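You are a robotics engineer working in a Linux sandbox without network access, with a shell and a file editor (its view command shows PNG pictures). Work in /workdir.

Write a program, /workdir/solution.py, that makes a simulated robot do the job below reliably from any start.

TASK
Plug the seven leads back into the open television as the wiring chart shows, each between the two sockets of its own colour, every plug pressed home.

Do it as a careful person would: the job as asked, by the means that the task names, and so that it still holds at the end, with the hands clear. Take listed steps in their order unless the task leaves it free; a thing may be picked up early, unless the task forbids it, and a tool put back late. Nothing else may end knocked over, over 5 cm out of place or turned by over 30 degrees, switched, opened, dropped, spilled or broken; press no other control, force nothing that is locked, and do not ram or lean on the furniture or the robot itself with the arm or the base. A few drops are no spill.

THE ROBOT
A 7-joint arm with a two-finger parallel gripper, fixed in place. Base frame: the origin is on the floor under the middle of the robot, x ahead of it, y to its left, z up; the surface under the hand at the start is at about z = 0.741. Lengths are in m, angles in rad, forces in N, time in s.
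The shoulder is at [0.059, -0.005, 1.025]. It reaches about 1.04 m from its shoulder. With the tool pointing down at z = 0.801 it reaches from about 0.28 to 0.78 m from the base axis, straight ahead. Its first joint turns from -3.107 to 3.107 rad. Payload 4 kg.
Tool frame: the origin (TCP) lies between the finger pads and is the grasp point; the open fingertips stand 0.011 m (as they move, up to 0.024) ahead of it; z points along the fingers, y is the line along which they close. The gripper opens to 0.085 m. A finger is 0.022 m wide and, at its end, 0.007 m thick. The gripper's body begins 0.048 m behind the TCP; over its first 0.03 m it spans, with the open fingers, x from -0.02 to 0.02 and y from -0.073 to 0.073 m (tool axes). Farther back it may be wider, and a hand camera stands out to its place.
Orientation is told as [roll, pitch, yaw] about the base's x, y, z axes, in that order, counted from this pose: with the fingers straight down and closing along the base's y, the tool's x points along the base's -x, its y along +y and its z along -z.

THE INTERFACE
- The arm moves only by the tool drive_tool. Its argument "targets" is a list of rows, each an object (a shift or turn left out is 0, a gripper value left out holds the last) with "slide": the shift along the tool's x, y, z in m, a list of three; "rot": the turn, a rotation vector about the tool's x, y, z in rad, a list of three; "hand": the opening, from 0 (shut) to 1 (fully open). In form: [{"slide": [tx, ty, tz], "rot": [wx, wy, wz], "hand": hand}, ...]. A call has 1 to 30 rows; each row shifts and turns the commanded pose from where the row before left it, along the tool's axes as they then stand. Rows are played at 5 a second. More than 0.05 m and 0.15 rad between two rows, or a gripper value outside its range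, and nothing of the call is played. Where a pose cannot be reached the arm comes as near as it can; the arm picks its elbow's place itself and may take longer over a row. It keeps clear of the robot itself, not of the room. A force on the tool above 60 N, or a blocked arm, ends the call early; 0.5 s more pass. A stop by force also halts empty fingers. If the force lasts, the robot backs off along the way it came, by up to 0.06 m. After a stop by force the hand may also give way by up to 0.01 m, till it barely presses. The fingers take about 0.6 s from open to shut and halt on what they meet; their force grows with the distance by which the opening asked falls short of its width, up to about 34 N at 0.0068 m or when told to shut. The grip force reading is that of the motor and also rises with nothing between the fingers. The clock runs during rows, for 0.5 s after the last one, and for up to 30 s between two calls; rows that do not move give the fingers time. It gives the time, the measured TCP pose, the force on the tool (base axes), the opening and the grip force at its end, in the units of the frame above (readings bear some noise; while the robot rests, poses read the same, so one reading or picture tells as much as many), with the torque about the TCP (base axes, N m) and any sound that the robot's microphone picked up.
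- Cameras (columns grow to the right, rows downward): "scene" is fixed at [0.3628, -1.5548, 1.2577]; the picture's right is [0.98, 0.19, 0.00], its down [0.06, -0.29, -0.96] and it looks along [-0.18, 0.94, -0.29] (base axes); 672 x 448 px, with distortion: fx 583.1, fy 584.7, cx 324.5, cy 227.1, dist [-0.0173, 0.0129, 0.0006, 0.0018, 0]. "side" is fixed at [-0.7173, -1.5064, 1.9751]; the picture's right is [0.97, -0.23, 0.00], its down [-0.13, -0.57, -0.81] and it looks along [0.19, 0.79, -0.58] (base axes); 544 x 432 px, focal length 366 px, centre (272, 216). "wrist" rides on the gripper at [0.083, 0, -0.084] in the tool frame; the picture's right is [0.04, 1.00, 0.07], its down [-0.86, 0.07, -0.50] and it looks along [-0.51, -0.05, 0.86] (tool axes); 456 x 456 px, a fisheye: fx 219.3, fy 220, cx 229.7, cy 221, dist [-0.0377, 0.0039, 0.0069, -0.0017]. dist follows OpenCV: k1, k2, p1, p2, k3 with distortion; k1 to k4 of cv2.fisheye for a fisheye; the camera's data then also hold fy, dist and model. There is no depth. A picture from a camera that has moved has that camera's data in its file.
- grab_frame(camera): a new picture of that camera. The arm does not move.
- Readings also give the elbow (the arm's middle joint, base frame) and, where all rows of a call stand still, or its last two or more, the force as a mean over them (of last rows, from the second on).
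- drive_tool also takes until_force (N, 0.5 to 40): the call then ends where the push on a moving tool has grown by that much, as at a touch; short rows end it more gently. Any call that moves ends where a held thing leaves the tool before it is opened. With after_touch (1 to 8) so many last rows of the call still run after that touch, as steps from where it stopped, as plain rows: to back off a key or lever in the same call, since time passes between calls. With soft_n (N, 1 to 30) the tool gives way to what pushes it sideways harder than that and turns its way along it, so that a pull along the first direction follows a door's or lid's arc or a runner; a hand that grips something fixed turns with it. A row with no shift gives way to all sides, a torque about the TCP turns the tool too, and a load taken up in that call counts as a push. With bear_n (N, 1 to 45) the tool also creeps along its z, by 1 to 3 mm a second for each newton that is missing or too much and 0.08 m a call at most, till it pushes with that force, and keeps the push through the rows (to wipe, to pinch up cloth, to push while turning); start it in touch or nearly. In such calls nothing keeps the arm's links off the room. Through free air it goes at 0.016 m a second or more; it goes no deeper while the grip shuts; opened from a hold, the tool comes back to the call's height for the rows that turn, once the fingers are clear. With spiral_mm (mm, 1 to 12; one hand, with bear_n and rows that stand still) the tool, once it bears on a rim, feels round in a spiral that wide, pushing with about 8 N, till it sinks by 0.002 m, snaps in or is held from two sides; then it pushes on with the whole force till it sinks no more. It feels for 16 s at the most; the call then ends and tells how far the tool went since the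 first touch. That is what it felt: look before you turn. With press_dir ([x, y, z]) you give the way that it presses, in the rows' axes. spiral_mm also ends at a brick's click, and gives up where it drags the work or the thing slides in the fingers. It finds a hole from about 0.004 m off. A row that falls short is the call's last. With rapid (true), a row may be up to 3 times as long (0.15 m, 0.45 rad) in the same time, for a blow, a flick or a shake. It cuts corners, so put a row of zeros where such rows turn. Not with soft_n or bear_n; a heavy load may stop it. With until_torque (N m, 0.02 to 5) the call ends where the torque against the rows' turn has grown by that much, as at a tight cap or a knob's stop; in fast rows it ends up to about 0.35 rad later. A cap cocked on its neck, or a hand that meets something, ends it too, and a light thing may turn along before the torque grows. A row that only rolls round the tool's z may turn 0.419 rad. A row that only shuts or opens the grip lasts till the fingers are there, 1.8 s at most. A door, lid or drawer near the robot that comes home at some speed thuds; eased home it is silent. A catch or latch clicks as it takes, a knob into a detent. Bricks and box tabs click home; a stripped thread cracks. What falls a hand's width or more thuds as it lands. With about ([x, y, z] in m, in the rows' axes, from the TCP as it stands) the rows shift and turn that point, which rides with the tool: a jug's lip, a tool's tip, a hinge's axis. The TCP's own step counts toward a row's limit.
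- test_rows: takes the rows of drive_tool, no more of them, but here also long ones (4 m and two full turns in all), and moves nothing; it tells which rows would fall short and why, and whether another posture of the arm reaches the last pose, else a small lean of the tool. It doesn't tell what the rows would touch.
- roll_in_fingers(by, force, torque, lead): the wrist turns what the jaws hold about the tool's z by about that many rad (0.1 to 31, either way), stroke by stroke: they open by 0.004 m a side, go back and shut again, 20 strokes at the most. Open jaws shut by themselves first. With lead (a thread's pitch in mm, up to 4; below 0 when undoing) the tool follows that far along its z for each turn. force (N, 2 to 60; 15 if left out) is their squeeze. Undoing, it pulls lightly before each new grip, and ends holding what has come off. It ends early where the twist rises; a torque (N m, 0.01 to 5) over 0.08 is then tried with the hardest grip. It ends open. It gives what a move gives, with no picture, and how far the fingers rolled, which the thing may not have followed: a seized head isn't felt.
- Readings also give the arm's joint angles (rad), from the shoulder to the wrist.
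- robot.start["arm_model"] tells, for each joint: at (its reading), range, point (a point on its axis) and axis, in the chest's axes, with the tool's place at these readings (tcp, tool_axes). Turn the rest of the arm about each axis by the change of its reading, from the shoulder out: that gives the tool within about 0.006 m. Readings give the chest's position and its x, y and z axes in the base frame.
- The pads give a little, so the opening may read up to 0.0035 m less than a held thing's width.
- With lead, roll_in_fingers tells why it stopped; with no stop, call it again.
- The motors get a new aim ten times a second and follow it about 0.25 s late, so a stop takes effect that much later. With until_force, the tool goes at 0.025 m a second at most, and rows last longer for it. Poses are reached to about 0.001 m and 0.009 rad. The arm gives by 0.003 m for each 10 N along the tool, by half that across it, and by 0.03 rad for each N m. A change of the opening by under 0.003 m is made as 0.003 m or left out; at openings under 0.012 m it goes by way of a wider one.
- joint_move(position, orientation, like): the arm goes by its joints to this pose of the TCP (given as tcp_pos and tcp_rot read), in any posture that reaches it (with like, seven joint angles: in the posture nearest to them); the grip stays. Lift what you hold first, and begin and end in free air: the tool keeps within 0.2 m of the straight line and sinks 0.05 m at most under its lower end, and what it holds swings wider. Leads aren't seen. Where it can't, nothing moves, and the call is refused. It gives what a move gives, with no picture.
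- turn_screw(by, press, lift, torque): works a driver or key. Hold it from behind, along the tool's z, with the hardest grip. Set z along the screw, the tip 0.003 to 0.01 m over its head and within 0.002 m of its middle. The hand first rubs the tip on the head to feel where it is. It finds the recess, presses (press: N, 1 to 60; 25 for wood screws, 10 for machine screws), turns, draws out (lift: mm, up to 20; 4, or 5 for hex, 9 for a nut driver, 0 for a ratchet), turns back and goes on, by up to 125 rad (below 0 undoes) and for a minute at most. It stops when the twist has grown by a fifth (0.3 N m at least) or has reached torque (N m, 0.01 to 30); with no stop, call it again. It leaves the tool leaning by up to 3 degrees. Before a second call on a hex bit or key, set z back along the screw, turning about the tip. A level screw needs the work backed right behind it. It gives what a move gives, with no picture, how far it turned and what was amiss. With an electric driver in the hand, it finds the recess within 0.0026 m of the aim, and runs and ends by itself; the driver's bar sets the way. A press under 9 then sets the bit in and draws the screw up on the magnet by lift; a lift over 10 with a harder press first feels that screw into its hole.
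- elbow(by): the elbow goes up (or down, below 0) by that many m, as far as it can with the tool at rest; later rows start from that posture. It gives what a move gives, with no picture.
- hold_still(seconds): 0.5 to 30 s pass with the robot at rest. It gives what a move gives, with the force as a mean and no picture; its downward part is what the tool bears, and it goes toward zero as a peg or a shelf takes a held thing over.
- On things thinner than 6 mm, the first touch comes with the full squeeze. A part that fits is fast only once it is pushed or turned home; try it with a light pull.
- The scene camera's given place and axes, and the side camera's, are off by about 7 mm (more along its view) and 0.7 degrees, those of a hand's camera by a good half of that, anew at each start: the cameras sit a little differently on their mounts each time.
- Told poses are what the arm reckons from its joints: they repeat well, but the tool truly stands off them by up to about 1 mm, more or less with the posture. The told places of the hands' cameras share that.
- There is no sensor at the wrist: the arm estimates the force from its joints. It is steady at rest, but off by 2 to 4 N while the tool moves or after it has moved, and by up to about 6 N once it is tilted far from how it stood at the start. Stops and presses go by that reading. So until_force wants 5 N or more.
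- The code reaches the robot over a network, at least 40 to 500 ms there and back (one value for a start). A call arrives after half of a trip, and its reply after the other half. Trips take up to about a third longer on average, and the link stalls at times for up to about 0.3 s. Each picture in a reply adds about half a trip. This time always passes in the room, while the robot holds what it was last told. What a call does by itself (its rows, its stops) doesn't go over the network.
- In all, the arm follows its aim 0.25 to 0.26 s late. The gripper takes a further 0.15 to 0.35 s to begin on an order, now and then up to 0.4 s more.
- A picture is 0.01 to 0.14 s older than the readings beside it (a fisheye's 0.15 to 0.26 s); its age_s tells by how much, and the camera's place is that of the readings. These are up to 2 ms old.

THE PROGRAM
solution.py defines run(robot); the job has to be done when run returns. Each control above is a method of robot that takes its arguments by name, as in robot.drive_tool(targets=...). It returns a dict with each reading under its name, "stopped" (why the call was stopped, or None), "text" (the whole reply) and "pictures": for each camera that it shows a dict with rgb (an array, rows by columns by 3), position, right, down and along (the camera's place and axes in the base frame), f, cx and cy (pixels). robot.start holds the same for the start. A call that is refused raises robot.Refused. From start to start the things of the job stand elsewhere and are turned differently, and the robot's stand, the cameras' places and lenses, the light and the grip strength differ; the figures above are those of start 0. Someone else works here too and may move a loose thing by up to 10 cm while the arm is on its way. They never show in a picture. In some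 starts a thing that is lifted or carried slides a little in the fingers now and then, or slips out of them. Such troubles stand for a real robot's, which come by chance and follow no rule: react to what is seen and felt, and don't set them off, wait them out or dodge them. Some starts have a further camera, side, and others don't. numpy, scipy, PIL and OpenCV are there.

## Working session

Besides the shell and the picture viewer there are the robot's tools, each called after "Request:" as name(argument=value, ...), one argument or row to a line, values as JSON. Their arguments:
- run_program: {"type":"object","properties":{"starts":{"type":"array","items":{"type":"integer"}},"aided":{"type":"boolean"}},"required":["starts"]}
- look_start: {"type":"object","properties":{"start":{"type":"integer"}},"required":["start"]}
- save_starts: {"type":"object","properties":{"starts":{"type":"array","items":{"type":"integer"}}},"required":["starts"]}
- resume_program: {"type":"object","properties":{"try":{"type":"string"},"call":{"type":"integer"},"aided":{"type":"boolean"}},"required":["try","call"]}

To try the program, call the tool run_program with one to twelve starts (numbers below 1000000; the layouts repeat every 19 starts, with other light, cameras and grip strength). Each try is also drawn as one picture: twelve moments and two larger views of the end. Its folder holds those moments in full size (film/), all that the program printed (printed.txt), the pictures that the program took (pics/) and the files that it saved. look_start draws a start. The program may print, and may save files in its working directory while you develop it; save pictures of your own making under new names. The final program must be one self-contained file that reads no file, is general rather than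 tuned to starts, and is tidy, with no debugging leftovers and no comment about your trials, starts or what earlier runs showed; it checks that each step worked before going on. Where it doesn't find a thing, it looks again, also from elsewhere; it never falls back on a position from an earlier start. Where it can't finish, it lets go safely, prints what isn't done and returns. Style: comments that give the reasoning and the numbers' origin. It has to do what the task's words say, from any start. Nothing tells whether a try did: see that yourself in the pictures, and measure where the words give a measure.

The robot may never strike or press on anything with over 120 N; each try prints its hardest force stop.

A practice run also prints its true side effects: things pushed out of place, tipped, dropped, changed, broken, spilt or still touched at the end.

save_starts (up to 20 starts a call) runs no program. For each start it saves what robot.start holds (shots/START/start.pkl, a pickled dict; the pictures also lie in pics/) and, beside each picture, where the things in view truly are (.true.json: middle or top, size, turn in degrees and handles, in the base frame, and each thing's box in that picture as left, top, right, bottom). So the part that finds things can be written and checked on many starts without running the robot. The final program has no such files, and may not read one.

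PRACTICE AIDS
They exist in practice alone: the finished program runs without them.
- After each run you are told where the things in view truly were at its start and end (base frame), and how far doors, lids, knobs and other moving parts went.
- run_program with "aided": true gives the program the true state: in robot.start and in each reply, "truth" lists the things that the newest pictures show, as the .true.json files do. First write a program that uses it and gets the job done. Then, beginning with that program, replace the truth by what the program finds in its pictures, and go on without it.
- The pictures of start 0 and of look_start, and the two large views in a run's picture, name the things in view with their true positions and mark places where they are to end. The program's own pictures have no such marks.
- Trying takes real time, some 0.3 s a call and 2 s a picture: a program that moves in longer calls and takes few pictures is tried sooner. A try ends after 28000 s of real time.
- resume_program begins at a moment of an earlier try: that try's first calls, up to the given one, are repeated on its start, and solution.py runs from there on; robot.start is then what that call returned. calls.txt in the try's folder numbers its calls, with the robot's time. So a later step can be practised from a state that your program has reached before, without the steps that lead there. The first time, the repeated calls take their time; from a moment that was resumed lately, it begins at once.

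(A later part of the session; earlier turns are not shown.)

Request:
run_program(
  starts=[119,120,121,122,123,124,125,126,127,128,129,130],
)

```text
start 119: the program ran to its end; ended at 1740 s after 931 calls; force stops 0; side effects: none; picture: runs/031_start119/film.png
truly, at the start (base frame, m): brown lead middle [0.568, 0.212, 0.75]; brown plug middle [0.446, 0.245, 0.755], turned -105.0 degrees; brown plug middle [0.689, 0.178, 0.752], turned -106.0 degrees; pink lead middle [0.6, 0.36, 0.75]; pink plug middle [0.479, 0.334, 0.752], turned -77.0 degrees; pink plug middle [0.721, 0.388, 0.752], turned -77.0 degrees; red lead middle [0.488, 0.251, 0.749]; red plug middle [0.354, 0.26, 0.752], turned -93.0 degrees; red plug middle [0.621, 0.245, 0.752], turned -93.0 degrees; blue lead middle [0.558, -0.439, 0.749]; blue plug middle [0.431, -0.473, 0.752], turned -74.0 degrees; blue plug middle [0.683, -0.403, 0.752], turned -74.0 degrees; green lead middle [0.505, 0.386, 0.749]; green plug middle [0.372, 0.376, 0.752], turned -85.0 degrees; green plug middle [0.638, 0.399, 0.752], turned -85.0 degrees; yellow lead middle [0.545, -0.324, 0.75]
truly, at the end (base frame, m): brown lead middle [0.475, 0.18, 0.834]; brown plug middle [0.49, 0.131, 0.793], turned -97.0 degrees; brown plug middle [0.41, 0.181, 0.792], turned -99.0 degrees; pink lead middle [0.574, 0.096, 0.854]; pink plug middle [0.605, 0.05, 0.793], turned -97.0 degrees; pink plug middle [0.552, 0.123, 0.792], turned -98.0 degrees; red lead middle [0.497, -0.003, 0.846]; red plug middle [0.508, -0.073, 0.793], turned 82.0 degrees; red plug middle [0.521, 0.036, 0.793], turned -96.0 degrees; blue lead middle [0.554, -0.111, 0.837]; blue plug middle [0.594, -0.046, 0.793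], turned 84.0 degrees; blue plug middle [0.529, -0.128, 0.792], turned -95.0 degrees; green lead middle [0.434, 0.009, 0.839]; green plug middle [0.391, 0.024, 0.793], turned 81.0 degrees; green plug middle [0.453, -0.066, 0.793], turned -97.0 degrees; yellow lead middle [0.417, -0.062, 0.837]
All seven leads are plugged in.

start 120: the program ran to its end; ended at 2325 s after 1192 calls; force stops 0; side effects: none; picture: runs/031_start120/film.png
truly, at the start (base frame, m): brown lead middle [0.458, 0.172, 0.749]; brown plug middle [0.334, 0.194, 0.752], turned -100.0 degrees; brown plug middle [0.582, 0.152, 0.752], turned -100.0 degrees; pink lead middle [0.544, 0.243, 0.75]; pink plug middle [0.429, 0.29, 0.752], turned -112.0 degrees; pink plug middle [0.659, 0.197, 0.752], turned -112.0 degrees; red lead middle [0.574, 0.212, 0.749]; red plug middle [0.443, 0.189, 0.752], turned -79.0 degrees; red plug middle [0.705, 0.238, 0.752], turned -79.0 degrees; blue lead middle [0.365, -0.505, 0.749]; blue plug middle [0.241, -0.463, 0.752], turned -108.0 degrees; blue plug middle [0.49, -0.545, 0.752], turned -108.0 degrees; green lead middle [0.474, 0.297, 0.749]; green plug middle [0.342, 0.319, 0.752], turned -99.0 degrees; green plug middle [0.607, 0.277, 0.752], turned -99.0 degrees; yellow lead middle [0.433, -0.36, 0.749]
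truly, at the end (base frame, m): brown lead middle [0.376, 0.073, 0.844]; brown plug middle [0.361, 0.109, 0.792], turned 79.0 degrees; brown plug middle [0.437, 0.052, 0.792], turned -101.0 degrees; pink lead middle [0.523, 0.025, 0.828]; pink plug middle [0.498, 0.041, 0.792], turned 78.0 degrees; pink plug middle [0.545, -0.038, 0.792], turned -102.0 degrees; red lead middle [0.462, -0.119, 0.811]; red plug middle [0.439, -0.152, 0.792], turned 80.0 degrees; red plug middle [0.46, -0.044, 0.792], turned -100.0 degrees; blue lead middle [0.516, -0.175, 0.821]; blue plug middle [0.456, -0.209, 0.792], turned 77.0 degrees; blue plug middle [0.527, -0.131, 0.792], turned 77.0 degrees; green lead middle [0.372, -0.065, 0.839]; green plug middle [0.33, -0.046, 0.792], turned 76.0 degrees; green plug middle [0.385, -0.14, 0.792], turned -101.0 degrees; yellow lead middle [0.352, -0.133, 0.838]
pink lead: there is no way to take its plug
pink lead: there is no way to take its plug
pink lead: its plug is not where it was expected
pink lead: its plug is not where it was expected
All seven leads are plugged in.

start 121: the program ran to its end; ended at 1739 s after 960 calls; force stops 0; side effects: none; picture: runs/031_start121/film.png
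truly, at the start (base frame, m): brown lead middle [0.454, 0.188, 0.738]; brown plug middle [0.329, 0.205, 0.741], turned -97.0 degrees; brown plug middle [0.579, 0.174, 0.741], turned -97.0 degrees; pink lead middle [0.52, 0.293, 0.738]; pink plug middle [0.409, 0.347, 0.741], turned -115.0 degrees; pink plug middle [0.633, 0.24, 0.741], turned -115.0 degrees; red lead middle [0.452, 0.246, 0.738]; red plug middle [0.321, 0.275, 0.741], turned -102.0 degrees; red plug middle [0.583, 0.22, 0.741], turned -102.0 degrees; blue lead middle [0.282, -0.469, 0.738]; blue plug middle [0.152, -0.483, 0.741], turned -83.0 degrees; blue plug middle [0.412, -0.452, 0.741], turned -83.0 degrees; green lead middle [0.477, 0.352, 0.738]; green plug middle [0.35, 0.394, 0.741], turned -108.0 degrees; green plug middle [0.605, 0.313, 0.741], turned -108.0 degrees; yellow lead middle [0.445, -0.339, 0.738]
truly, at the end (base frame, m): brown lead middle [0.345, 0.103, 0.831]; brown plug middle [0.335, 0.142, 0.782], turned 73.0 degrees; brown plug middle [0.406, 0.079, 0.781], turned -105.0 degrees; pink lead middle [0.483, 0.034, 0.835]; pink plug middle [0.505, -0.022, 0.782], turned -106.0 degrees; pink plug middle [0.465, 0.061, 0.781], turned -108.0 degrees; red lead middle [0.393, -0.072, 0.847]; red plug middle [0.387, -0.125, 0.782], turned 71.0 degrees; red plug middle [0.42, -0.019, 0.781], turned -105.0 degrees; blue lead middle [0.422, -0.164, 0.827]; blue plug middle [0.477, -0.112, 0.781], turned 75.0 degrees; blue plug middle [0.399, -0.183, 0.782], turned -105.0 degrees; green lead middle [0.335, -0.051, 0.823]; green plug middle [0.289, -0.008, 0.782], turned 71.0 degrees; green plug middle [0.335, -0.108, 0.782], turned -107.0 degrees; yellow lead middle [0.305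, -0.096, 0.823]
All seven leads are plugged in.

start 122: the program ran to its end; ended at 1895 s after 865 calls; force stops 0; side effects: none; picture: runs/031_start122/film.png
truly, at the start (base frame, m): brown lead middle [0.374, 0.324, 0.743]; brown plug middle [0.249, 0.308, 0.746], turned -82.0 degrees; brown plug middle [0.498, 0.342, 0.746], turned -82.0 degrees; pink lead middle [0.351, 0.419, 0.743]; pink plug middle [0.231, 0.389, 0.746], turned -76.0 degrees; pink plug middle [0.472, 0.45, 0.746], turned -76.0 degrees; red lead middle [0.455, 0.423, 0.743]; red plug middle [0.327, 0.385, 0.746], turned -73.0 degrees; red plug middle [0.582, 0.464, 0.746], turned -73.0 degrees; blue lead middle [0.617, -0.273, 0.743]; blue plug middle [0.502, -0.335, 0.746], turned -61.0 degrees; blue plug middle [0.73, -0.207, 0.746], turned -59.0 degrees; green lead middle [0.418, 0.484, 0.743]; green plug middle [0.286, 0.46, 0.746], turned -79.0 degrees; green plug middle [0.549, 0.512, 0.746], turned -79.0 degrees; yellow lead middle [0.606, -0.172, 0.743]
truly, at the end (base frame, m): brown lead middle [0.326, 0.182, 0.834]; brown plug middle [0.389, 0.199, 0.786], turned 111.0 degrees; brown plug middle [0.295, 0.208, 0.787], turned -70.0 degrees; pink lead middle [0.478, 0.215, 0.835]; pink plug middle [0.529, 0.178, 0.786], turned 108.0 degrees; pink plug middle [0.447, 0.221, 0.787], turned -70.0 degrees; red lead middle [0.454, 0.088, 0.837]; red plug middle [0.496, 0.026, 0.787], turned 110.0 degrees; red plug middle [0.459, 0.128, 0.787], turned -70.0 degrees; blue lead middle [0.544, 0.027, 0.848]; blue plug middle [0.561, 0.089, 0.786], turned -71.0 degrees; blue plug middle [0.54, -0.014, 0.786], turned -68.0 degrees; green lead middle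 [0.394, 0.066, 0.829]; green plug middle [0.348, 0.06, 0.787], turned 107.0 degrees; green plug middle [0.444, 0.007, 0.787], turned -71.0 degrees; yellow lead middle [0.412, -0.004, 0.832]
All seven leads are plugged in.

start 123: the program ran to its end; ended at 1768 s after 882 calls; force stops 0; side effects: none; picture: runs/031_start123/film.png
truly, at the start (base frame, m): brown lead middle [0.59, 0.213, 0.734]; brown plug middle [0.464, 0.224, 0.737], turned -95.0 degrees; brown plug middle [0.715, 0.204, 0.737], turned -95.0 degrees; pink lead middle [0.525, 0.29, 0.734]; pink plug middle [0.4, 0.291, 0.737], turned -90.0 degrees; pink plug middle [0.649, 0.29, 0.737], turned -90.0 degrees; red lead middle [0.629, 0.274, 0.735]; red plug middle [0.495, 0.28, 0.739], turned -92.0 degrees; red plug middle [0.762, 0.267, 0.737], turned -93.0 degrees; blue lead middle [0.519, -0.45, 0.734]; blue plug middle [0.392, -0.418, 0.737], turned -103.0 degrees; blue plug middle [0.647, -0.479, 0.737], turned -103.0 degrees; green lead middle [0.63, 0.336, 0.734]; green plug middle [0.497, 0.332, 0.737], turned -88.0 degrees; green plug middle [0.764, 0.343, 0.737], turned -88.0 degrees; yellow lead middle [0.628, -0.302, 0.734]
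truly, at the end (base frame, m): brown lead middle [0.468, 0.1, 0.827]; brown plug middle [0.447, 0.136, 0.777], turned 91.0 degrees; brown plug middle [0.533, 0.095, 0.778], turned -90.0 degrees; pink lead middle [0.619, 0.075, 0.832]; pink plug middle [0.657, 0.029, 0.778], turned -90.0 degrees; pink plug middle [0.595, 0.096, 0.777], turned -91.0 degrees; red lead middle [0.571, -0.059, 0.841]; red plug middle [0.576, -0.104, 0.777], turned 88.0 degrees; red plug middle [0.575, 0.006, 0.778], turned 88.0 degrees; blue lead middle [0.618, -0.098, 0.83]; blue plug middle [0.657, -0.066, 0.778], turned 90.0 degrees; blue plug middle [0.604, -0.156, 0.777], turned 91.0 degrees; green lead middle [0.465, -0.07, 0.838]; green plug middle [0.447, -0.021, 0.777], turned 93.0 degrees; green plug middle [0.52, -0.105, 0.777], turned -91.0 degrees; yellow lead middle [0.476, -0.126, 0.841]
All seven leads are plugged in.

start 124: the program ran to its end; ended at 1740 s after 938 calls; force stops 0; side effects: none; picture: runs/031_start124/film.png
truly, at the start (base frame, m): brown lead middle [0.448, 0.239, 0.748]; brown plug middle [0.322, 0.233, 0.751], turned -87.0 degrees; brown plug middle [0.574, 0.247, 0.751], turned -87.0 degrees; pink lead middle [0.549, 0.367, 0.748]; pink plug middle [0.431, 0.328, 0.751], turned -71.0 degrees; pink plug middle [0.666, 0.408, 0.751], turned -71.0 degrees; red lead middle [0.536, 0.274, 0.748]; red plug middle [0.404, 0.254, 0.751], turned -81.0 degrees; red plug middle [0.668, 0.296, 0.751], turned -81.0 degrees; blue lead middle [0.488, -0.406, 0.748]; blue plug middle [0.357, -0.409, 0.751], turned -88.0 degrees; blue plug middle [0.619, -0.4, 0.751], turned -88.0 degrees; green lead middle [0.544, 0.438, 0.748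]; green plug middle [0.411, 0.424, 0.751], turned -83.0 degrees; green plug middle [0.676, 0.456, 0.751], turned -83.0 degrees; yellow lead middle [0.526, -0.298, 0.749]
truly, at the end (base frame, m): brown lead middle [0.357, 0.107, 0.841]; brown plug middle [0.421, 0.112, 0.791], turned 101.0 degrees; brown plug middle [0.33, 0.138, 0.791], turned -81.0 degrees; pink lead middle [0.504, 0.108, 0.841]; pink plug middle [0.555, 0.066, 0.791], turned 99.0 degrees; pink plug middle [0.482, 0.122, 0.791], turned -81.0 degrees; red lead middle [0.461, -0.029, 0.845]; red plug middle [0.496, -0.079, 0.791], turned 100.0 degrees; red plug middle [0.477, 0.03, 0.791], turned -82.0 degrees; blue lead middle [0.543, -0.086, 0.852]; blue plug middle [0.57, -0.028, 0.791], turned -81.0 degrees; blue plug middle [0.532, -0.125, 0.791], turned -79.0 degrees; green lead middle [0.405, -0.018, 0.831]; green plug middle [0.356, -0.018, 0.791], turned 97.0 degrees; green plug middle [0.441, -0.087, 0.792], turned -81.0 degrees; yellow lead middle [0.408, -0.092, 0.838]
All seven leads are plugged in.

start 125: the program ran to its end; ended at 1705 s after 907 calls; force stops 0; side effects: none; picture: runs/031_start125/film.png
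truly, at the start (base frame, m): brown lead middle [0.499, 0.324, 0.739]; brown plug middle [0.373, 0.331, 0.742], turned -93.0 degrees; brown plug middle [0.625, 0.319, 0.742], turned -93.0 degrees; pink lead middle [0.434, 0.41, 0.739]; pink plug middle [0.311, 0.39, 0.742], turned -80.0 degrees; pink plug middle [0.556, 0.43, 0.744], turned -81.0 degrees; red lead middle [0.527, 0.395, 0.74]; red plug middle [0.394, 0.404, 0.746], turned -94.0 degrees; red plug middle [0.661, 0.388, 0.742], turned -94.0 degrees; blue lead middle [0.499, -0.354, 0.739]; blue plug middle [0.371, -0.384, 0.742], turned -77.0 degrees; blue plug middle [0.626, -0.323, 0.742], turned -77.0 degrees; green lead middle [0.508, 0.441, 0.739]; green plug middle [0.374, 0.452, 0.742], turned -94.0 degrees; green plug middle [0.641, 0.434, 0.742], turned -94.0 degrees; yellow lead middle [0.643, -0.177, 0.739]
truly, at the end (base frame, m): brown lead middle [0.497, 0.235, 0.813]; brown plug middle [0.517, 0.207, 0.782], turned -85.0 degrees; brown plug middle [0.429, 0.242, 0.782], turned -85.0 degrees; pink lead middle [0.607, 0.192, 0.84]; pink plug middle [0.645, 0.148, 0.782], turned -85.0 degrees; pink plug middle [0.579, 0.211, 0.782], turned -88.0 degrees; red lead middle [0.548, 0.052, 0.833]; red plug middle [0.565, 0.119, 0.783], turned -86.0 degrees; red plug middle [0.571, 0.01, 0.782], turned -86.0 degrees; blue lead middle [0.617, -0.001, 0.844]; blue plug middle [0.651, 0.053, 0.782], turned -86.0 degrees; blue plug middle [0.602, -0.04, 0.782], turned -85.0 degrees; green lead middle [0.462, 0.048, 0.842]; green plug middle [0.438, 0.085, 0.782], turned 96.0 degrees; green plug middle [0.516, 0.007, 0.782], turned -85.0 degrees; yellow lead middle [0.459, -0.038, 0.832]
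All seven leads are plugged in.

start 126: the program ran to its end; ended at 1959 s after 976 calls; force stops 0; side effects: none; picture: runs/031_start126/film.png
truly, at the start (base frame, m): brown lead middle [0.359, 0.277, 0.75]; brown plug middle [0.236, 0.249, 0.753], turned -77.0 degrees; brown plug middle [0.481, 0.307, 0.753], turned -77.0 degrees; pink lead middle [0.408, 0.38, 0.75]; pink plug middle [0.291, 0.338, 0.753], turned -70.0 degrees; pink plug middle [0.524, 0.423, 0.753], turned -70.0 degrees; red lead middle [0.405, 0.305, 0.75]; red plug middle [0.275, 0.276, 0.753], turned -77.0 degrees; red plug middle [0.535, 0.336, 0.753], turned -77.0 degrees; blue lead middle [0.615, -0.347, 0.75]; blue plug middle [0.485, -0.332, 0.753], turned -96.0 degrees; blue plug middle [0.746, -0.36, 0.753], turned -96.0 degrees; green lead middle [0.46, 0.456, 0.75]; green plug middle [0.327, 0.438, 0.753], turned -82.0 degrees; green plug middle [0.592, 0.476, 0.753], turned -82.0 degrees; yellow lead middle [0.622, -0.202, 0.75]
truly, at the end (base frame, m): brown lead middle [0.311, 0.141, 0.842]; brown plug middle [0.374, 0.159, 0.793], turned 111.0 degrees; brown plug middle [0.279, 0.167, 0.793], turned -69.0 degrees; pink lead middle [0.455, 0.17, 0.844]; pink plug middle [0.513, 0.139, 0.793], turned 109.0 degrees; pink plug middle [0.432, 0.18, 0.793], turned -70.0 degrees; red lead middle [0.44, 0.046, 0.845]; red plug middle [0.482, -0.015, 0.793], turned 108.0 degrees; red plug middle [0.444, 0.088, 0.793], turned -69.0 degrees; blue lead middle [0.531, -0.017, 0.854]; blue plug middle [0.546, 0.049, 0.793], turned 112.0 degrees; blue plug middle [0.525, -0.054, 0.794], turned -69.0 degrees; green lead middle [0.381, 0.025, 0.837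]; green plug middle [0.43, -0.033, 0.793], turned 109.0 degrees; green plug middle [0.333, 0.019, 0.794], turned -72.0 degrees; yellow lead middle [0.398, -0.042, 0.836]
green lead: the arm did not get over its plug
green lead: the arm did not get over its plug
green lead: the arm did not get over its plug
green lead: the arm did not get over its plug
All seven leads are plugged in.

start 127: the program ran to its end; ended at 1994 s after 1010 calls; force stops 0; side effects: none; picture: runs/031_start127/film.png
truly, at the start (base frame, m): brown lead middle [0.582, 0.124, 0.736]; brown plug middle [0.456, 0.133, 0.739], turned -94.0 degrees; brown plug middle [0.708, 0.117, 0.739], turned -94.0 degrees; pink lead middle [0.728, 0.217, 0.736]; pink plug middle [0.604, 0.218, 0.739], turned -90.0 degrees; red lead middle [0.678, 0.163, 0.736]; red plug middle [0.545, 0.151, 0.739], turned -82.0 degrees; blue lead middle [0.616, -0.467, 0.736]; blue plug middle [0.49, -0.432, 0.739], turned -108.0 degrees; blue plug middle [0.745, -0.479, 0.739], turned -88.0 degrees; green lead middle [0.734, 0.145, 0.736]; green plug middle [0.6, 0.144, 0.739], turned -88.0 degrees; green plug middle [0.868, 0.146, 0.739], turned -90.0 degrees; yellow lead middle [0.55, -0.453, 0.738]; yellow plug middle [0.431, -0.495, 0.739], turned -71.0 degrees; yellow plug middle [0.669, -0.413, 0.739], turned -74.0 degrees
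truly, at the end (base frame, m): brown lead middle [0.579, 0.052, 0.831]; brown plug middle [0.516, 0.068, 0.779], turned -97.0 degrees; brown plug middle [0.596, 0.017, 0.779], turned 84.0 degrees; pink lead middle [0.687, -0.041, 0.839]; pink plug middle [0.711, -0.065, 0.779], turned 82.0 degrees; pink plug middle [0.657, 0.009, 0.779], turned 81.0 degrees; red lead middle [0.618, -0.156, 0.82]; red plug middle [0.613, -0.187, 0.78], turned -97.0 degrees; red plug middle [0.626, -0.078, 0.779], turned 81.0 degrees; blue lead middle [0.633, -0.218, 0.806]; blue plug middle [0.634, -0.242, 0.779], turned 82.0 degrees; blue plug middle [0.698, -0.16, 0.78], turned 83.0 degrees; green lead middle [0.532, -0.146, 0.835]; green plug middle [0.496, -0.088, 0.779], turned -95.0 degrees; green plug middle [0.558, -0.18, 0.779], turned 85.0 degrees; yellow lead middle [0.524, -0.229, 0.82]
All seven leads are plugged in.

start 128: the program ran to its end; ended at 2092 s after 1042 calls; force stops 0; side effects: none; picture: runs/031_start128/film.png
truly, at the start (base frame, m): brown lead middle [0.558, 0.3, 0.751]; brown plug middle [0.433, 0.287, 0.756], turned -83.0 degrees; brown plug middle [0.683, 0.314, 0.754], turned -84.0 degrees; pink lead middle [0.576, 0.387, 0.751]; pink plug middle [0.452, 0.381, 0.754], turned -87.0 degrees; pink plug middle [0.7, 0.396, 0.754], turned -87.0 degrees; red lead middle [0.488, 0.307, 0.751]; red plug middle [0.359, 0.276, 0.754], turned -76.0 degrees; red plug middle [0.618, 0.341, 0.754], turned -76.0 degrees; blue lead middle [0.601, -0.384, 0.751]; blue plug middle [0.48, -0.436, 0.754], turned -66.0 degrees; blue plug middle [0.72, -0.329, 0.754], turned -66.0 degrees; green lead middle [0.527, 0.446, 0.751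]; green plug middle [0.393, 0.453, 0.754], turned -93.0 degrees; green plug middle [0.66, 0.441, 0.754], turned -93.0 degrees; yellow lead middle [0.557, -0.243, 0.751]
truly, at the end (base frame, m): brown lead middle [0.506, 0.201, 0.822]; brown plug middle [0.439, 0.211, 0.794], turned 92.0 degrees; brown plug middle [0.525, 0.171, 0.794], turned 91.0 degrees; pink lead middle [0.612, 0.152, 0.849]; pink plug middle [0.649, 0.104, 0.794], turned -89.0 degrees; pink plug middle [0.587, 0.171, 0.794], turned -92.0 degrees; red lead middle [0.56, 0.015, 0.857]; red plug middle [0.567, 0.081, 0.794], turned -90.0 degrees; red plug middle [0.567, -0.029, 0.794], turned -88.0 degrees; blue lead middle [0.632, -0.039, 0.859]; blue plug middle [0.649, 0.009, 0.794], turned -92.0 degrees; blue plug middle [0.595, -0.081, 0.794], turned 92.0 degrees; green lead middle [0.458, 0.014, 0.852]; green plug middle [0.439, 0.054, 0.794], turned 93.0 degrees; green plug middle [0.512, -0.029, 0.794], turned -90.0 degrees; yellow lead middle [0.494, -0.061, 0.844]
pink lead: the lead was held back or lost on the way
All seven leads are plugged in.

start 129: the program ran to its end; ended at 1915 s after 884 calls; force stops 0; side effects: none; picture: runs/031_start129/film.png
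truly, at the start (base frame, m): brown lead middle [0.488, 0.18, 0.741]; brown plug middle [0.362, 0.181, 0.743], turned -91.0 degrees; brown plug middle [0.614, 0.184, 0.745], turned -89.0 degrees; pink lead middle [0.558, 0.268, 0.74]; pink plug middle [0.434, 0.266, 0.743], turned -88.0 degrees; pink plug middle [0.683, 0.272, 0.743], turned -88.0 degrees; red lead middle [0.552, 0.184, 0.74]; red plug middle [0.419, 0.198, 0.743], turned -96.0 degrees; red plug middle [0.685, 0.171, 0.743], turned -96.0 degrees; blue lead middle [0.605, -0.472, 0.74]; blue plug middle [0.474, -0.481, 0.743], turned -85.0 degrees; blue plug middle [0.735, -0.46, 0.743], turned -85.0 degrees; green lead middle [0.641, 0.303, 0.74]; green plug middle [0.518, 0.357, 0.743], turned -114.0 degrees; green plug middle [0.763, 0.25, 0.743], turned -115.0 degrees; yellow lead middle [0.549, -0.351, 0.74]
truly, at the end (base frame, m): brown lead middle [0.452, 0.06, 0.833]; brown plug middle [0.436, 0.097, 0.783], turned 81.0 degrees; brown plug middle [0.515, 0.045, 0.783], turned -98.0 degrees; pink lead middle [0.593, 0.015, 0.835]; pink plug middle [0.628, -0.039, 0.783], turned -98.0 degrees; pink plug middle [0.577, 0.036, 0.783], turned -100.0 degrees; red lead middle [0.526, -0.116, 0.842]; red plug middle [0.527, -0.159, 0.783], turned 80.0 degrees; red plug middle [0.544, -0.05, 0.783], turned 80.0 degrees; blue lead middle [0.567, -0.183, 0.845]; blue plug middle [0.614, -0.134, 0.783], turned 82.0 degrees; blue plug middle [0.547, -0.214, 0.783], turned -97.0 degrees; green lead middle [0.425, -0.102, 0.844]; green plug middle [0.413, -0.058, 0.783], turned 84.0 degrees; green plug middle [0.473, -0.151, 0.783], turned -100.0 degrees; yellow lead middle [0.437, -0.148, 0.835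]
All seven leads are plugged in.

start 130: the program ran to its end; ended at 2035 s after 1044 calls; force stops 1, the hardest at 60 N; side effects: none; picture: runs/031_start130/film.png
truly, at the start (base frame, m): brown lead middle [0.432, 0.095, 0.741]; brown plug middle [0.31, 0.126, 0.744], turned -104.0 degrees; brown plug middle [0.554, 0.067, 0.744], turned -104.0 degrees; pink lead middle [0.41, 0.167, 0.741]; pink plug middle [0.286, 0.172, 0.744], turned -92.0 degrees; pink plug middle [0.534, 0.162, 0.744], turned -94.0 degrees; red lead middle [0.512, 0.162, 0.742]; red plug middle [0.393, 0.217, 0.744], turned -124.0 degrees; red plug middle [0.641, 0.133, 0.744], turned -98.0 degrees; blue lead middle [0.371, -0.55, 0.741]; blue plug middle [0.25, -0.5, 0.746], turned -112.0 degrees; blue plug middle [0.493, -0.599, 0.744], turned -113.0 degrees; green lead middle [0.494, 0.24, 0.741]; green plug middle [0.36, 0.244, 0.744], turned -91.0 degrees; green plug middle [0.628, 0.239, 0.744], turned -91.0 degrees; yellow lead middle [0.316, -0.433, 0.741]
truly, at the end (base frame, m): brown lead middle [0.301, -0.001, 0.836]; brown plug middle [0.363, -0.012, 0.784], turned 87.0 degrees; brown plug middle [0.28, 0.035, 0.784], turned -93.0 degrees; pink lead middle [0.448, -0.038, 0.838]; pink plug middle [0.482, -0.088, 0.784], turned -94.0 degrees; pink plug middle [0.425, -0.016, 0.784], turned -96.0 degrees; red lead middle [0.404, -0.185, 0.818]; red plug middle [0.398, -0.105, 0.784], turned 88.0 degrees; red plug middle [0.39, -0.215, 0.784], turned -93.0 degrees; blue lead middle [0.434, -0.232, 0.846]; blue plug middle [0.475, -0.183, 0.784], turned -93.0 degrees; blue plug middle [0.414, -0.269, 0.784], turned -93.0 degrees; green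 lead middle [0.314, -0.136, 0.829]; green plug middle [0.269, -0.123, 0.784], turned 84.0 degrees; green plug middle [0.335, -0.21, 0.784], turned -94.0 degrees; yellow lead middle [0.301, -0.207, 0.83]
All seven leads are plugged in.
```

```bash
cd /workdir && cp solution.py v/solution_031.py && export OMP_NUM_THREADS=1 OPENBLAS_NUM_THREADS=1 && cat t52.py && python3 t52.py 031; for d in runs/031_start*; do echo $d; cat $d/printed.txt | head -20; done
```

```text
"""Final state of white and yellow plugs: crops with the outline of a fully seated plug."""
from d import *
import json,core
core.DBG=lambda *a:None
def jv(run,idx):
    F=sorted(glob.glob(f'runs/{run}/pics/*_wrist.png'),key=lambda f:int(os.path.basename(f).split('_')[0])); out=[]
    def cam(f):
        j=json.load(open(f[:-3]+'json')); return j,Pose(j['position'],np.array([j[k] for k in ('right','down','along')]).T)
    j,C=cam(F[0]); M=C.inverse()*Pose(C.p-TOOL_AT_ZERO@(0.083,0,-0.084),TOOL_AT_ZERO)
    for i in idx:
        j,C=cam(F[i]); out.append(View(dict(j,rgb=cv2.imread(F[i])[...,::-1]),C*M,0.034 if i else 0.085,np.zeros(6)))
    return out
if __name__=='__main__':
    rows=[];tops=[]
    for d in sorted(glob.glob(f'runs/{sys.argv[1]}_*')):
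        run=os.path.basename(d); V=jv(run,range(8)); tv,m=calibrate(V[2:],find_tv(V[:2],NOMINAL_HEIGHT)); w=socket_colours(V[2:],tv)
        E=jv(run,range(-8,0))
        for v in E: v.camera=v.told.nudged(m)
        ov=min(E,key=lambda v:v.tool.gap(V[2].tool)[1]+v.tool.gap(V[2].tool)[0]); sh=tv_shift(V[2],tv,ov,tv); tv=tv*sh
        print(run,'tv moved',(sh.p*1e3).round(1),np.degrees(rotvec(sh.R)[2]).round(2),'open slots',[k for v in E for k,_ in sight_slots(v,tv,2*MM,0.75)])
        g=plane_grid(0.17,0.25,0.00125)[::-1,::-1]; tops.append(lab(ov.sample(tv.out(g+0.01*UP))[0],run))
        row=[]
        for n in ('white','yellow'):
            for k in w[n][0]:
                P=seat(tv,k,0); c=[v for v in E if v.sample(P.p[None,None])[1].all()]
                c.sort(key=lambda v:-np.hypot(*(v.camera.p-P.p)[:2])/np.linalg.norm(v.camera.p-P.p)**2)
                for v in c[:2]:
                    z=unit(P.p-v.camera.p); x=unit(np.cross(z,UP)); y=np.cross(z,x); s=0.0004
                    G=plane_grid(0.026,0.026,s); im=u8(v.sample(P.p+G[...,:1]*y+G[...,1:2]*x)[0])
                    q=P.out(CORNERS*BODY_HALF)-v.camera.p; q=q/(q@z)[:,None]*np.linalg.norm(P.p-v.camera.p); q=np.stack([q@x,q@y],1)/s+65
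                    for p in q: cv2.circle(im,(p*16).astype(int),16,(255,0,255),-1,cv2.LINE_AA,4)
                    row.append(im)
        rows.append(lab(np.hstack(row),run[9:]))
    cv2.imwrite('v/m.png',np.vstack(rows)[...,::-1])
    while len(tops)%3: tops.append(tops[0]*0)
    cv2.imwrite('v/n.png',np.vstack([np.hstack(tops[i:i+3]) for i in range(0,len(tops),3)])[...,::-1])
031_start119 tv moved [0.3 0.1 0. ] -0.03 open slots []
031_start120 tv moved [0.3 0.1 0. ] -0.04 open slots []
031_start121 tv moved [0.4 0.2 0. ] 0.06 open slots []
031_start122 tv moved [0.5 0.1 0. ] 0.01 open slots []
031_start123 tv moved [0.  0.2 0. ] 0.0 open slots []
031_start124 tv moved [0. 0. 0.] -0.05 open slots []
031_start125 tv moved [0.3 0.  0. ] -0.01 open slots []
031_start126 tv moved [-0.1  0.2  0. ] -0.06 open slots []
031_start127 tv moved [ 0.1 -0.   0. ] 0.0 open slots []
031_start128 tv moved [0.2 0.1 0. ] 0.06 open slots []
031_start129 tv moved [ 0.3 -0.2  0. ] -0.04 open slots []
031_start130 tv moved [ 2.  -1.2  0. ] 0.45 open slots [0]
runs/031_start119
All seven leads are plugged in.
runs/031_start120
pink lead: there is no way to take its plug
pink lead: there is no way to take its plug
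pink lead: its plug is not where it was expected
pink lead: its plug is not where it was expected
All seven leads are plugged in.
runs/031_start121
All seven leads are plugged in.
runs/031_start122
All seven leads are plugged in.
runs/031_start123
All seven leads are plugged in.
runs/031_start124
All seven leads are plugged in.
runs/031_start125
All seven leads are plugged in.
runs/031_start126
green lead: the arm did not get over its plug
green lead: the arm did not get over its plug
green lead: the arm did not get over its plug
green lead: the arm did not get over its plug
All seven leads are plugged in.
runs/031_start127
All seven leads are plugged in.
runs/031_start128
pink lead: the lead was held back or lost on the way
All seven leads are plugged in.
runs/031_start129
All seven leads are plugged in.
runs/031_start130
All seven leads are plugged in.
```

View /workdir/v/n.png

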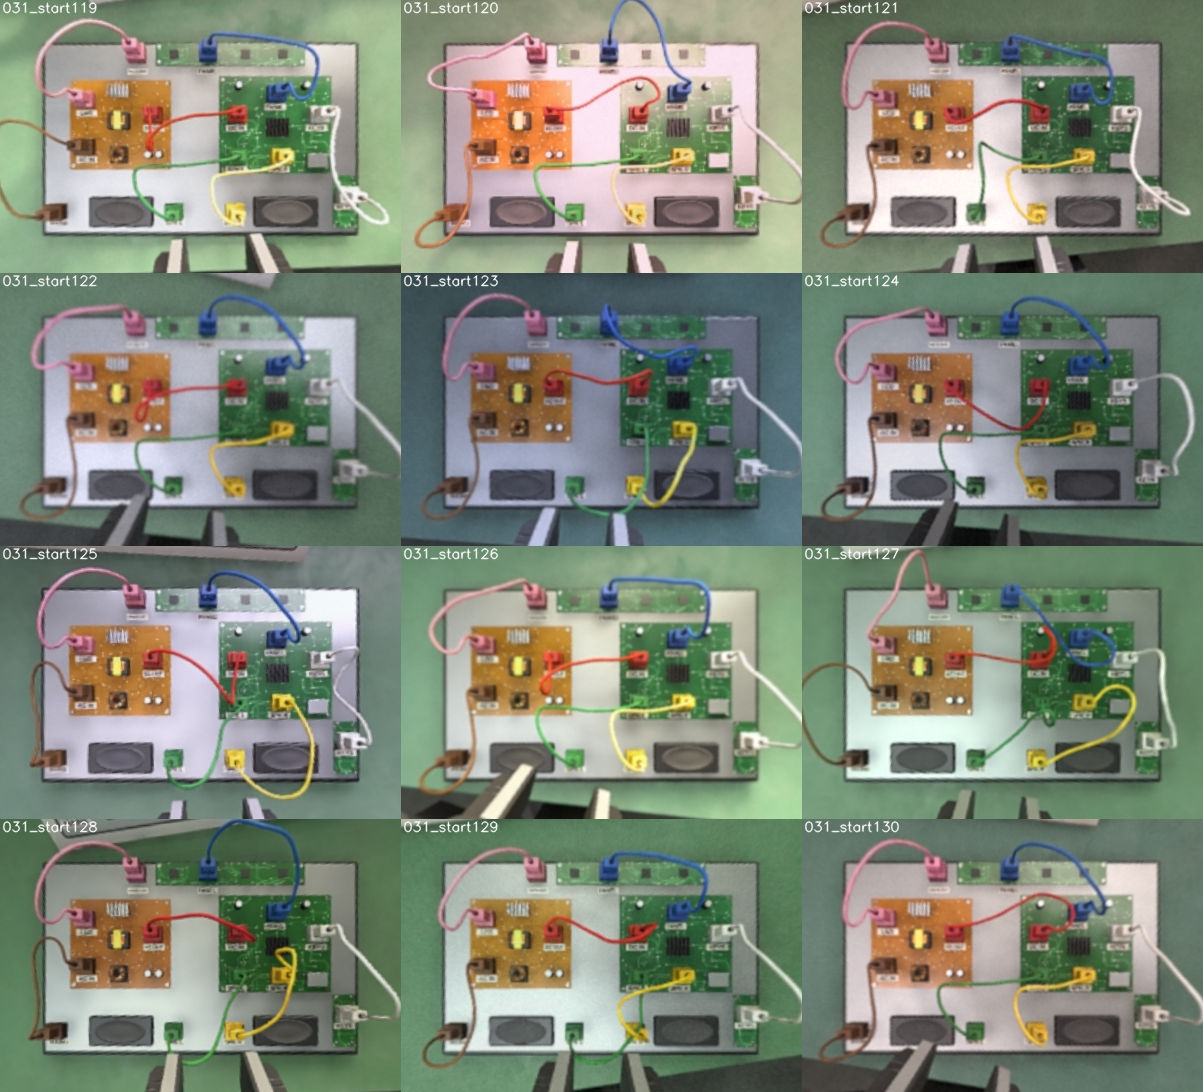

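View /workdir/v/m.png

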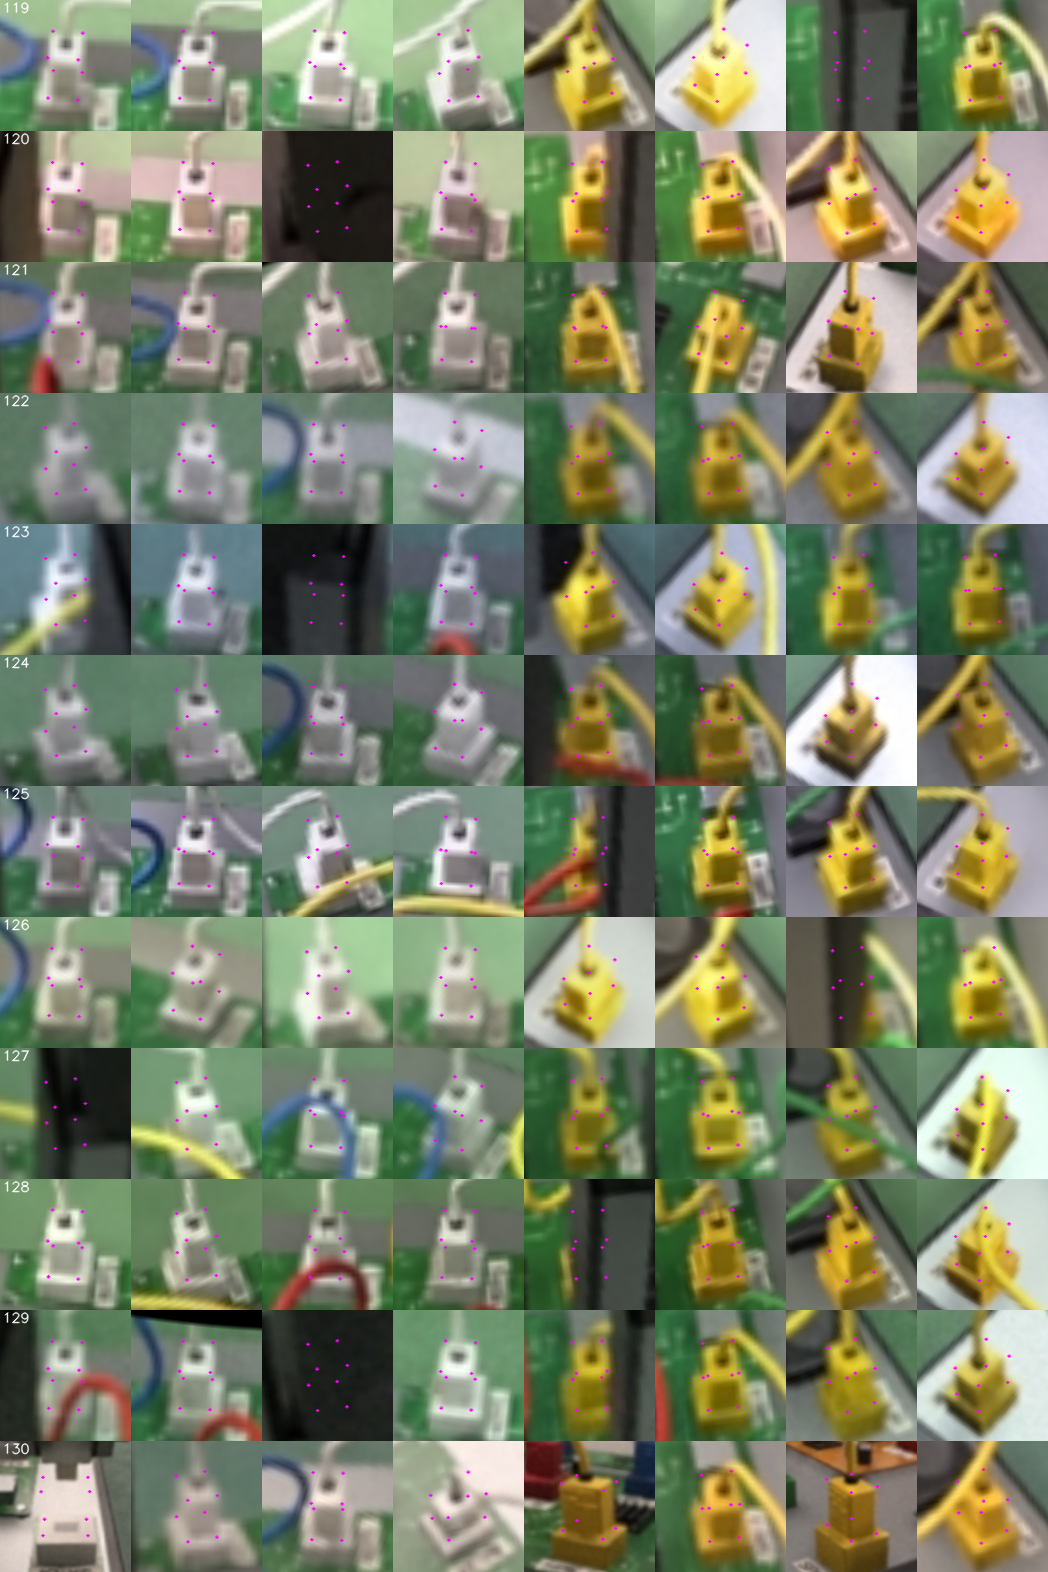

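View /workdir/runs/031_start130/film.png

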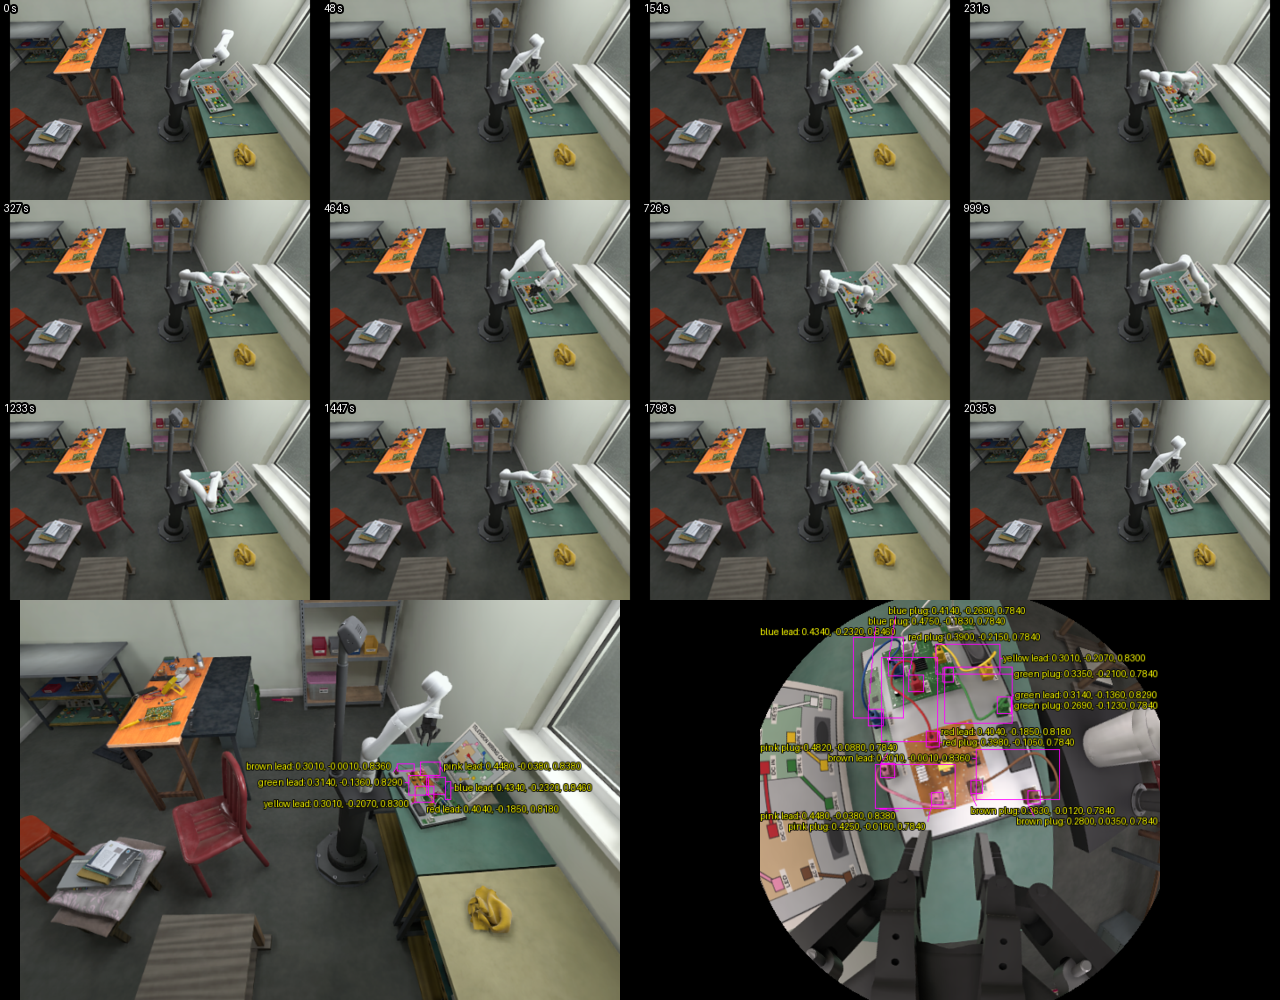

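```bash
cd /workdir && export OMP_NUM_THREADS=1 OPENBLAS_NUM_THREADS=1; ls runs/031_start130; tail -40 runs/031_start130/calls.txt | cut -c1-220; echo; grep -n -iE 'force|60' runs/031_start130/calls.txt | head -5 | cut -c1-200; ls runs/031_start130/pics | grep png | sort -n | tail -12; echo; tail -30 runs/031_start129/calls.txt | cut -c1-160; cat t54.py
```

```text
calls.txt
film
film.png
pics
printed.txt
solution.py
999 1965.8 s drive_tool
1000 1966.6 s drive_tool
1001 1967.8 s drive_tool
1002 1968.8 s drive_tool
1003 1969.6 s drive_tool
1004 1970.5 s drive_tool
1005 1971.3 s drive_tool
1006 1972.1 s drive_tool
1007 1972.9 s drive_tool
1008 1973.7 s drive_tool
1009 1974.6 s drive_tool
1010 1976.0 s drive_tool
1011 1977.9 s drive_tool
1012 1984.9 s drive_tool
1013 1985.7 s drive_tool
1014 1991.2 s drive_tool
1015 1992.0 s drive_tool
1016 1992.1 s grab_frame
1017 1993.2 s drive_tool
1018 1994.0 s drive_tool
1019 1994.2 s grab_frame
1020 1998.5 s drive_tool
1021 1999.3 s drive_tool
1022 1999.4 s grab_frame
1023 2002.3 s drive_tool
1024 2003.2 s drive_tool
1025 2003.3 s grab_frame
1026 2004.2 s drive_tool
1027 2020.4 s joint_move
1028 2022.0 s drive_tool
1029 2022.8 s drive_tool
1030 2023.0 s grab_frame
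1031 2024.7 s drive_tool
1032 2029.0 s joint_move
1033 2029.9 s drive_tool
1034 2030.7 s drive_tool
1035 2030.8 s grab_frame
1036 2033.7 s drive_tool
1037 2034.5 s drive_tool
1038 2034.7 s grab_frame

28:28 60.9 s drive_tool
60:60 147.8 s drive_tool
160:160 333.9 s drive_tool
260:260 500.1 s drive_tool
289:289 560.7 s drive_tool
1037_wrist.png
1042_wrist.png
1046_wrist.png
1049_wrist.png
1055_wrist.png
1079_wrist.png
1083_wrist.png
1086_wrist.png
1089_wrist.png
1095_wrist.png
1100_wrist.png
1103_wrist.png

855 1858.9 s drive_tool
856 1860.1 s drive_tool
857 1864.0 s drive_tool
858 1865.0 s drive_tool
859 1865.4 s grab_frame
860 1867.0 s drive_tool
861 1868.1 s drive_tool
862 1868.5 s grab_frame
863 1870.5 s drive_tool
864 1878.0 s joint_move
865 1879.7 s drive_tool
866 1880.8 s drive_tool
867 1881.3 s grab_frame
868 1884.6 s drive_tool
869 1885.7 s drive_tool
870 1886.1 s grab_frame
871 1892.0 s drive_tool
872 1893.1 s drive_tool
873 1893.6 s grab_frame
874 1895.7 s drive_tool
875 1899.5 s joint_move
876 1901.4 s drive_tool
877 1902.5 s drive_tool
878 1902.9 s grab_frame
879 1907.7 s drive_tool
880 1908.9 s drive_tool
881 1909.3 s grab_frame
882 1912.6 s drive_tool
883 1913.8 s drive_tool
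884 1914.2 s grab_frame
from t52 import *
run=sys.argv[1]; idx=eval(sys.argv[2])
F=sorted(glob.glob(f'runs/{run}/pics/*_wrist.png'),key=lambda f:int(os.path.basename(f).split('_')[0]))
V=jv(run,idx); calls=[l.split() for l in open(f'runs/{run}/calls.txt')]; G=[None]+[c for c in calls if c[-1]=='grab_frame']
for i,v in zip(idx,V): print(i,os.path.basename(F[i]),G[i][:2],v.tool.p.round(3),v.tool.R[:,2].round(2))
mont([lab(v.rgb,str(i)) for i,v in zip(idx,V)],int(sys.argv[3]),'v/m.png',float(sys.argv[4]))
```

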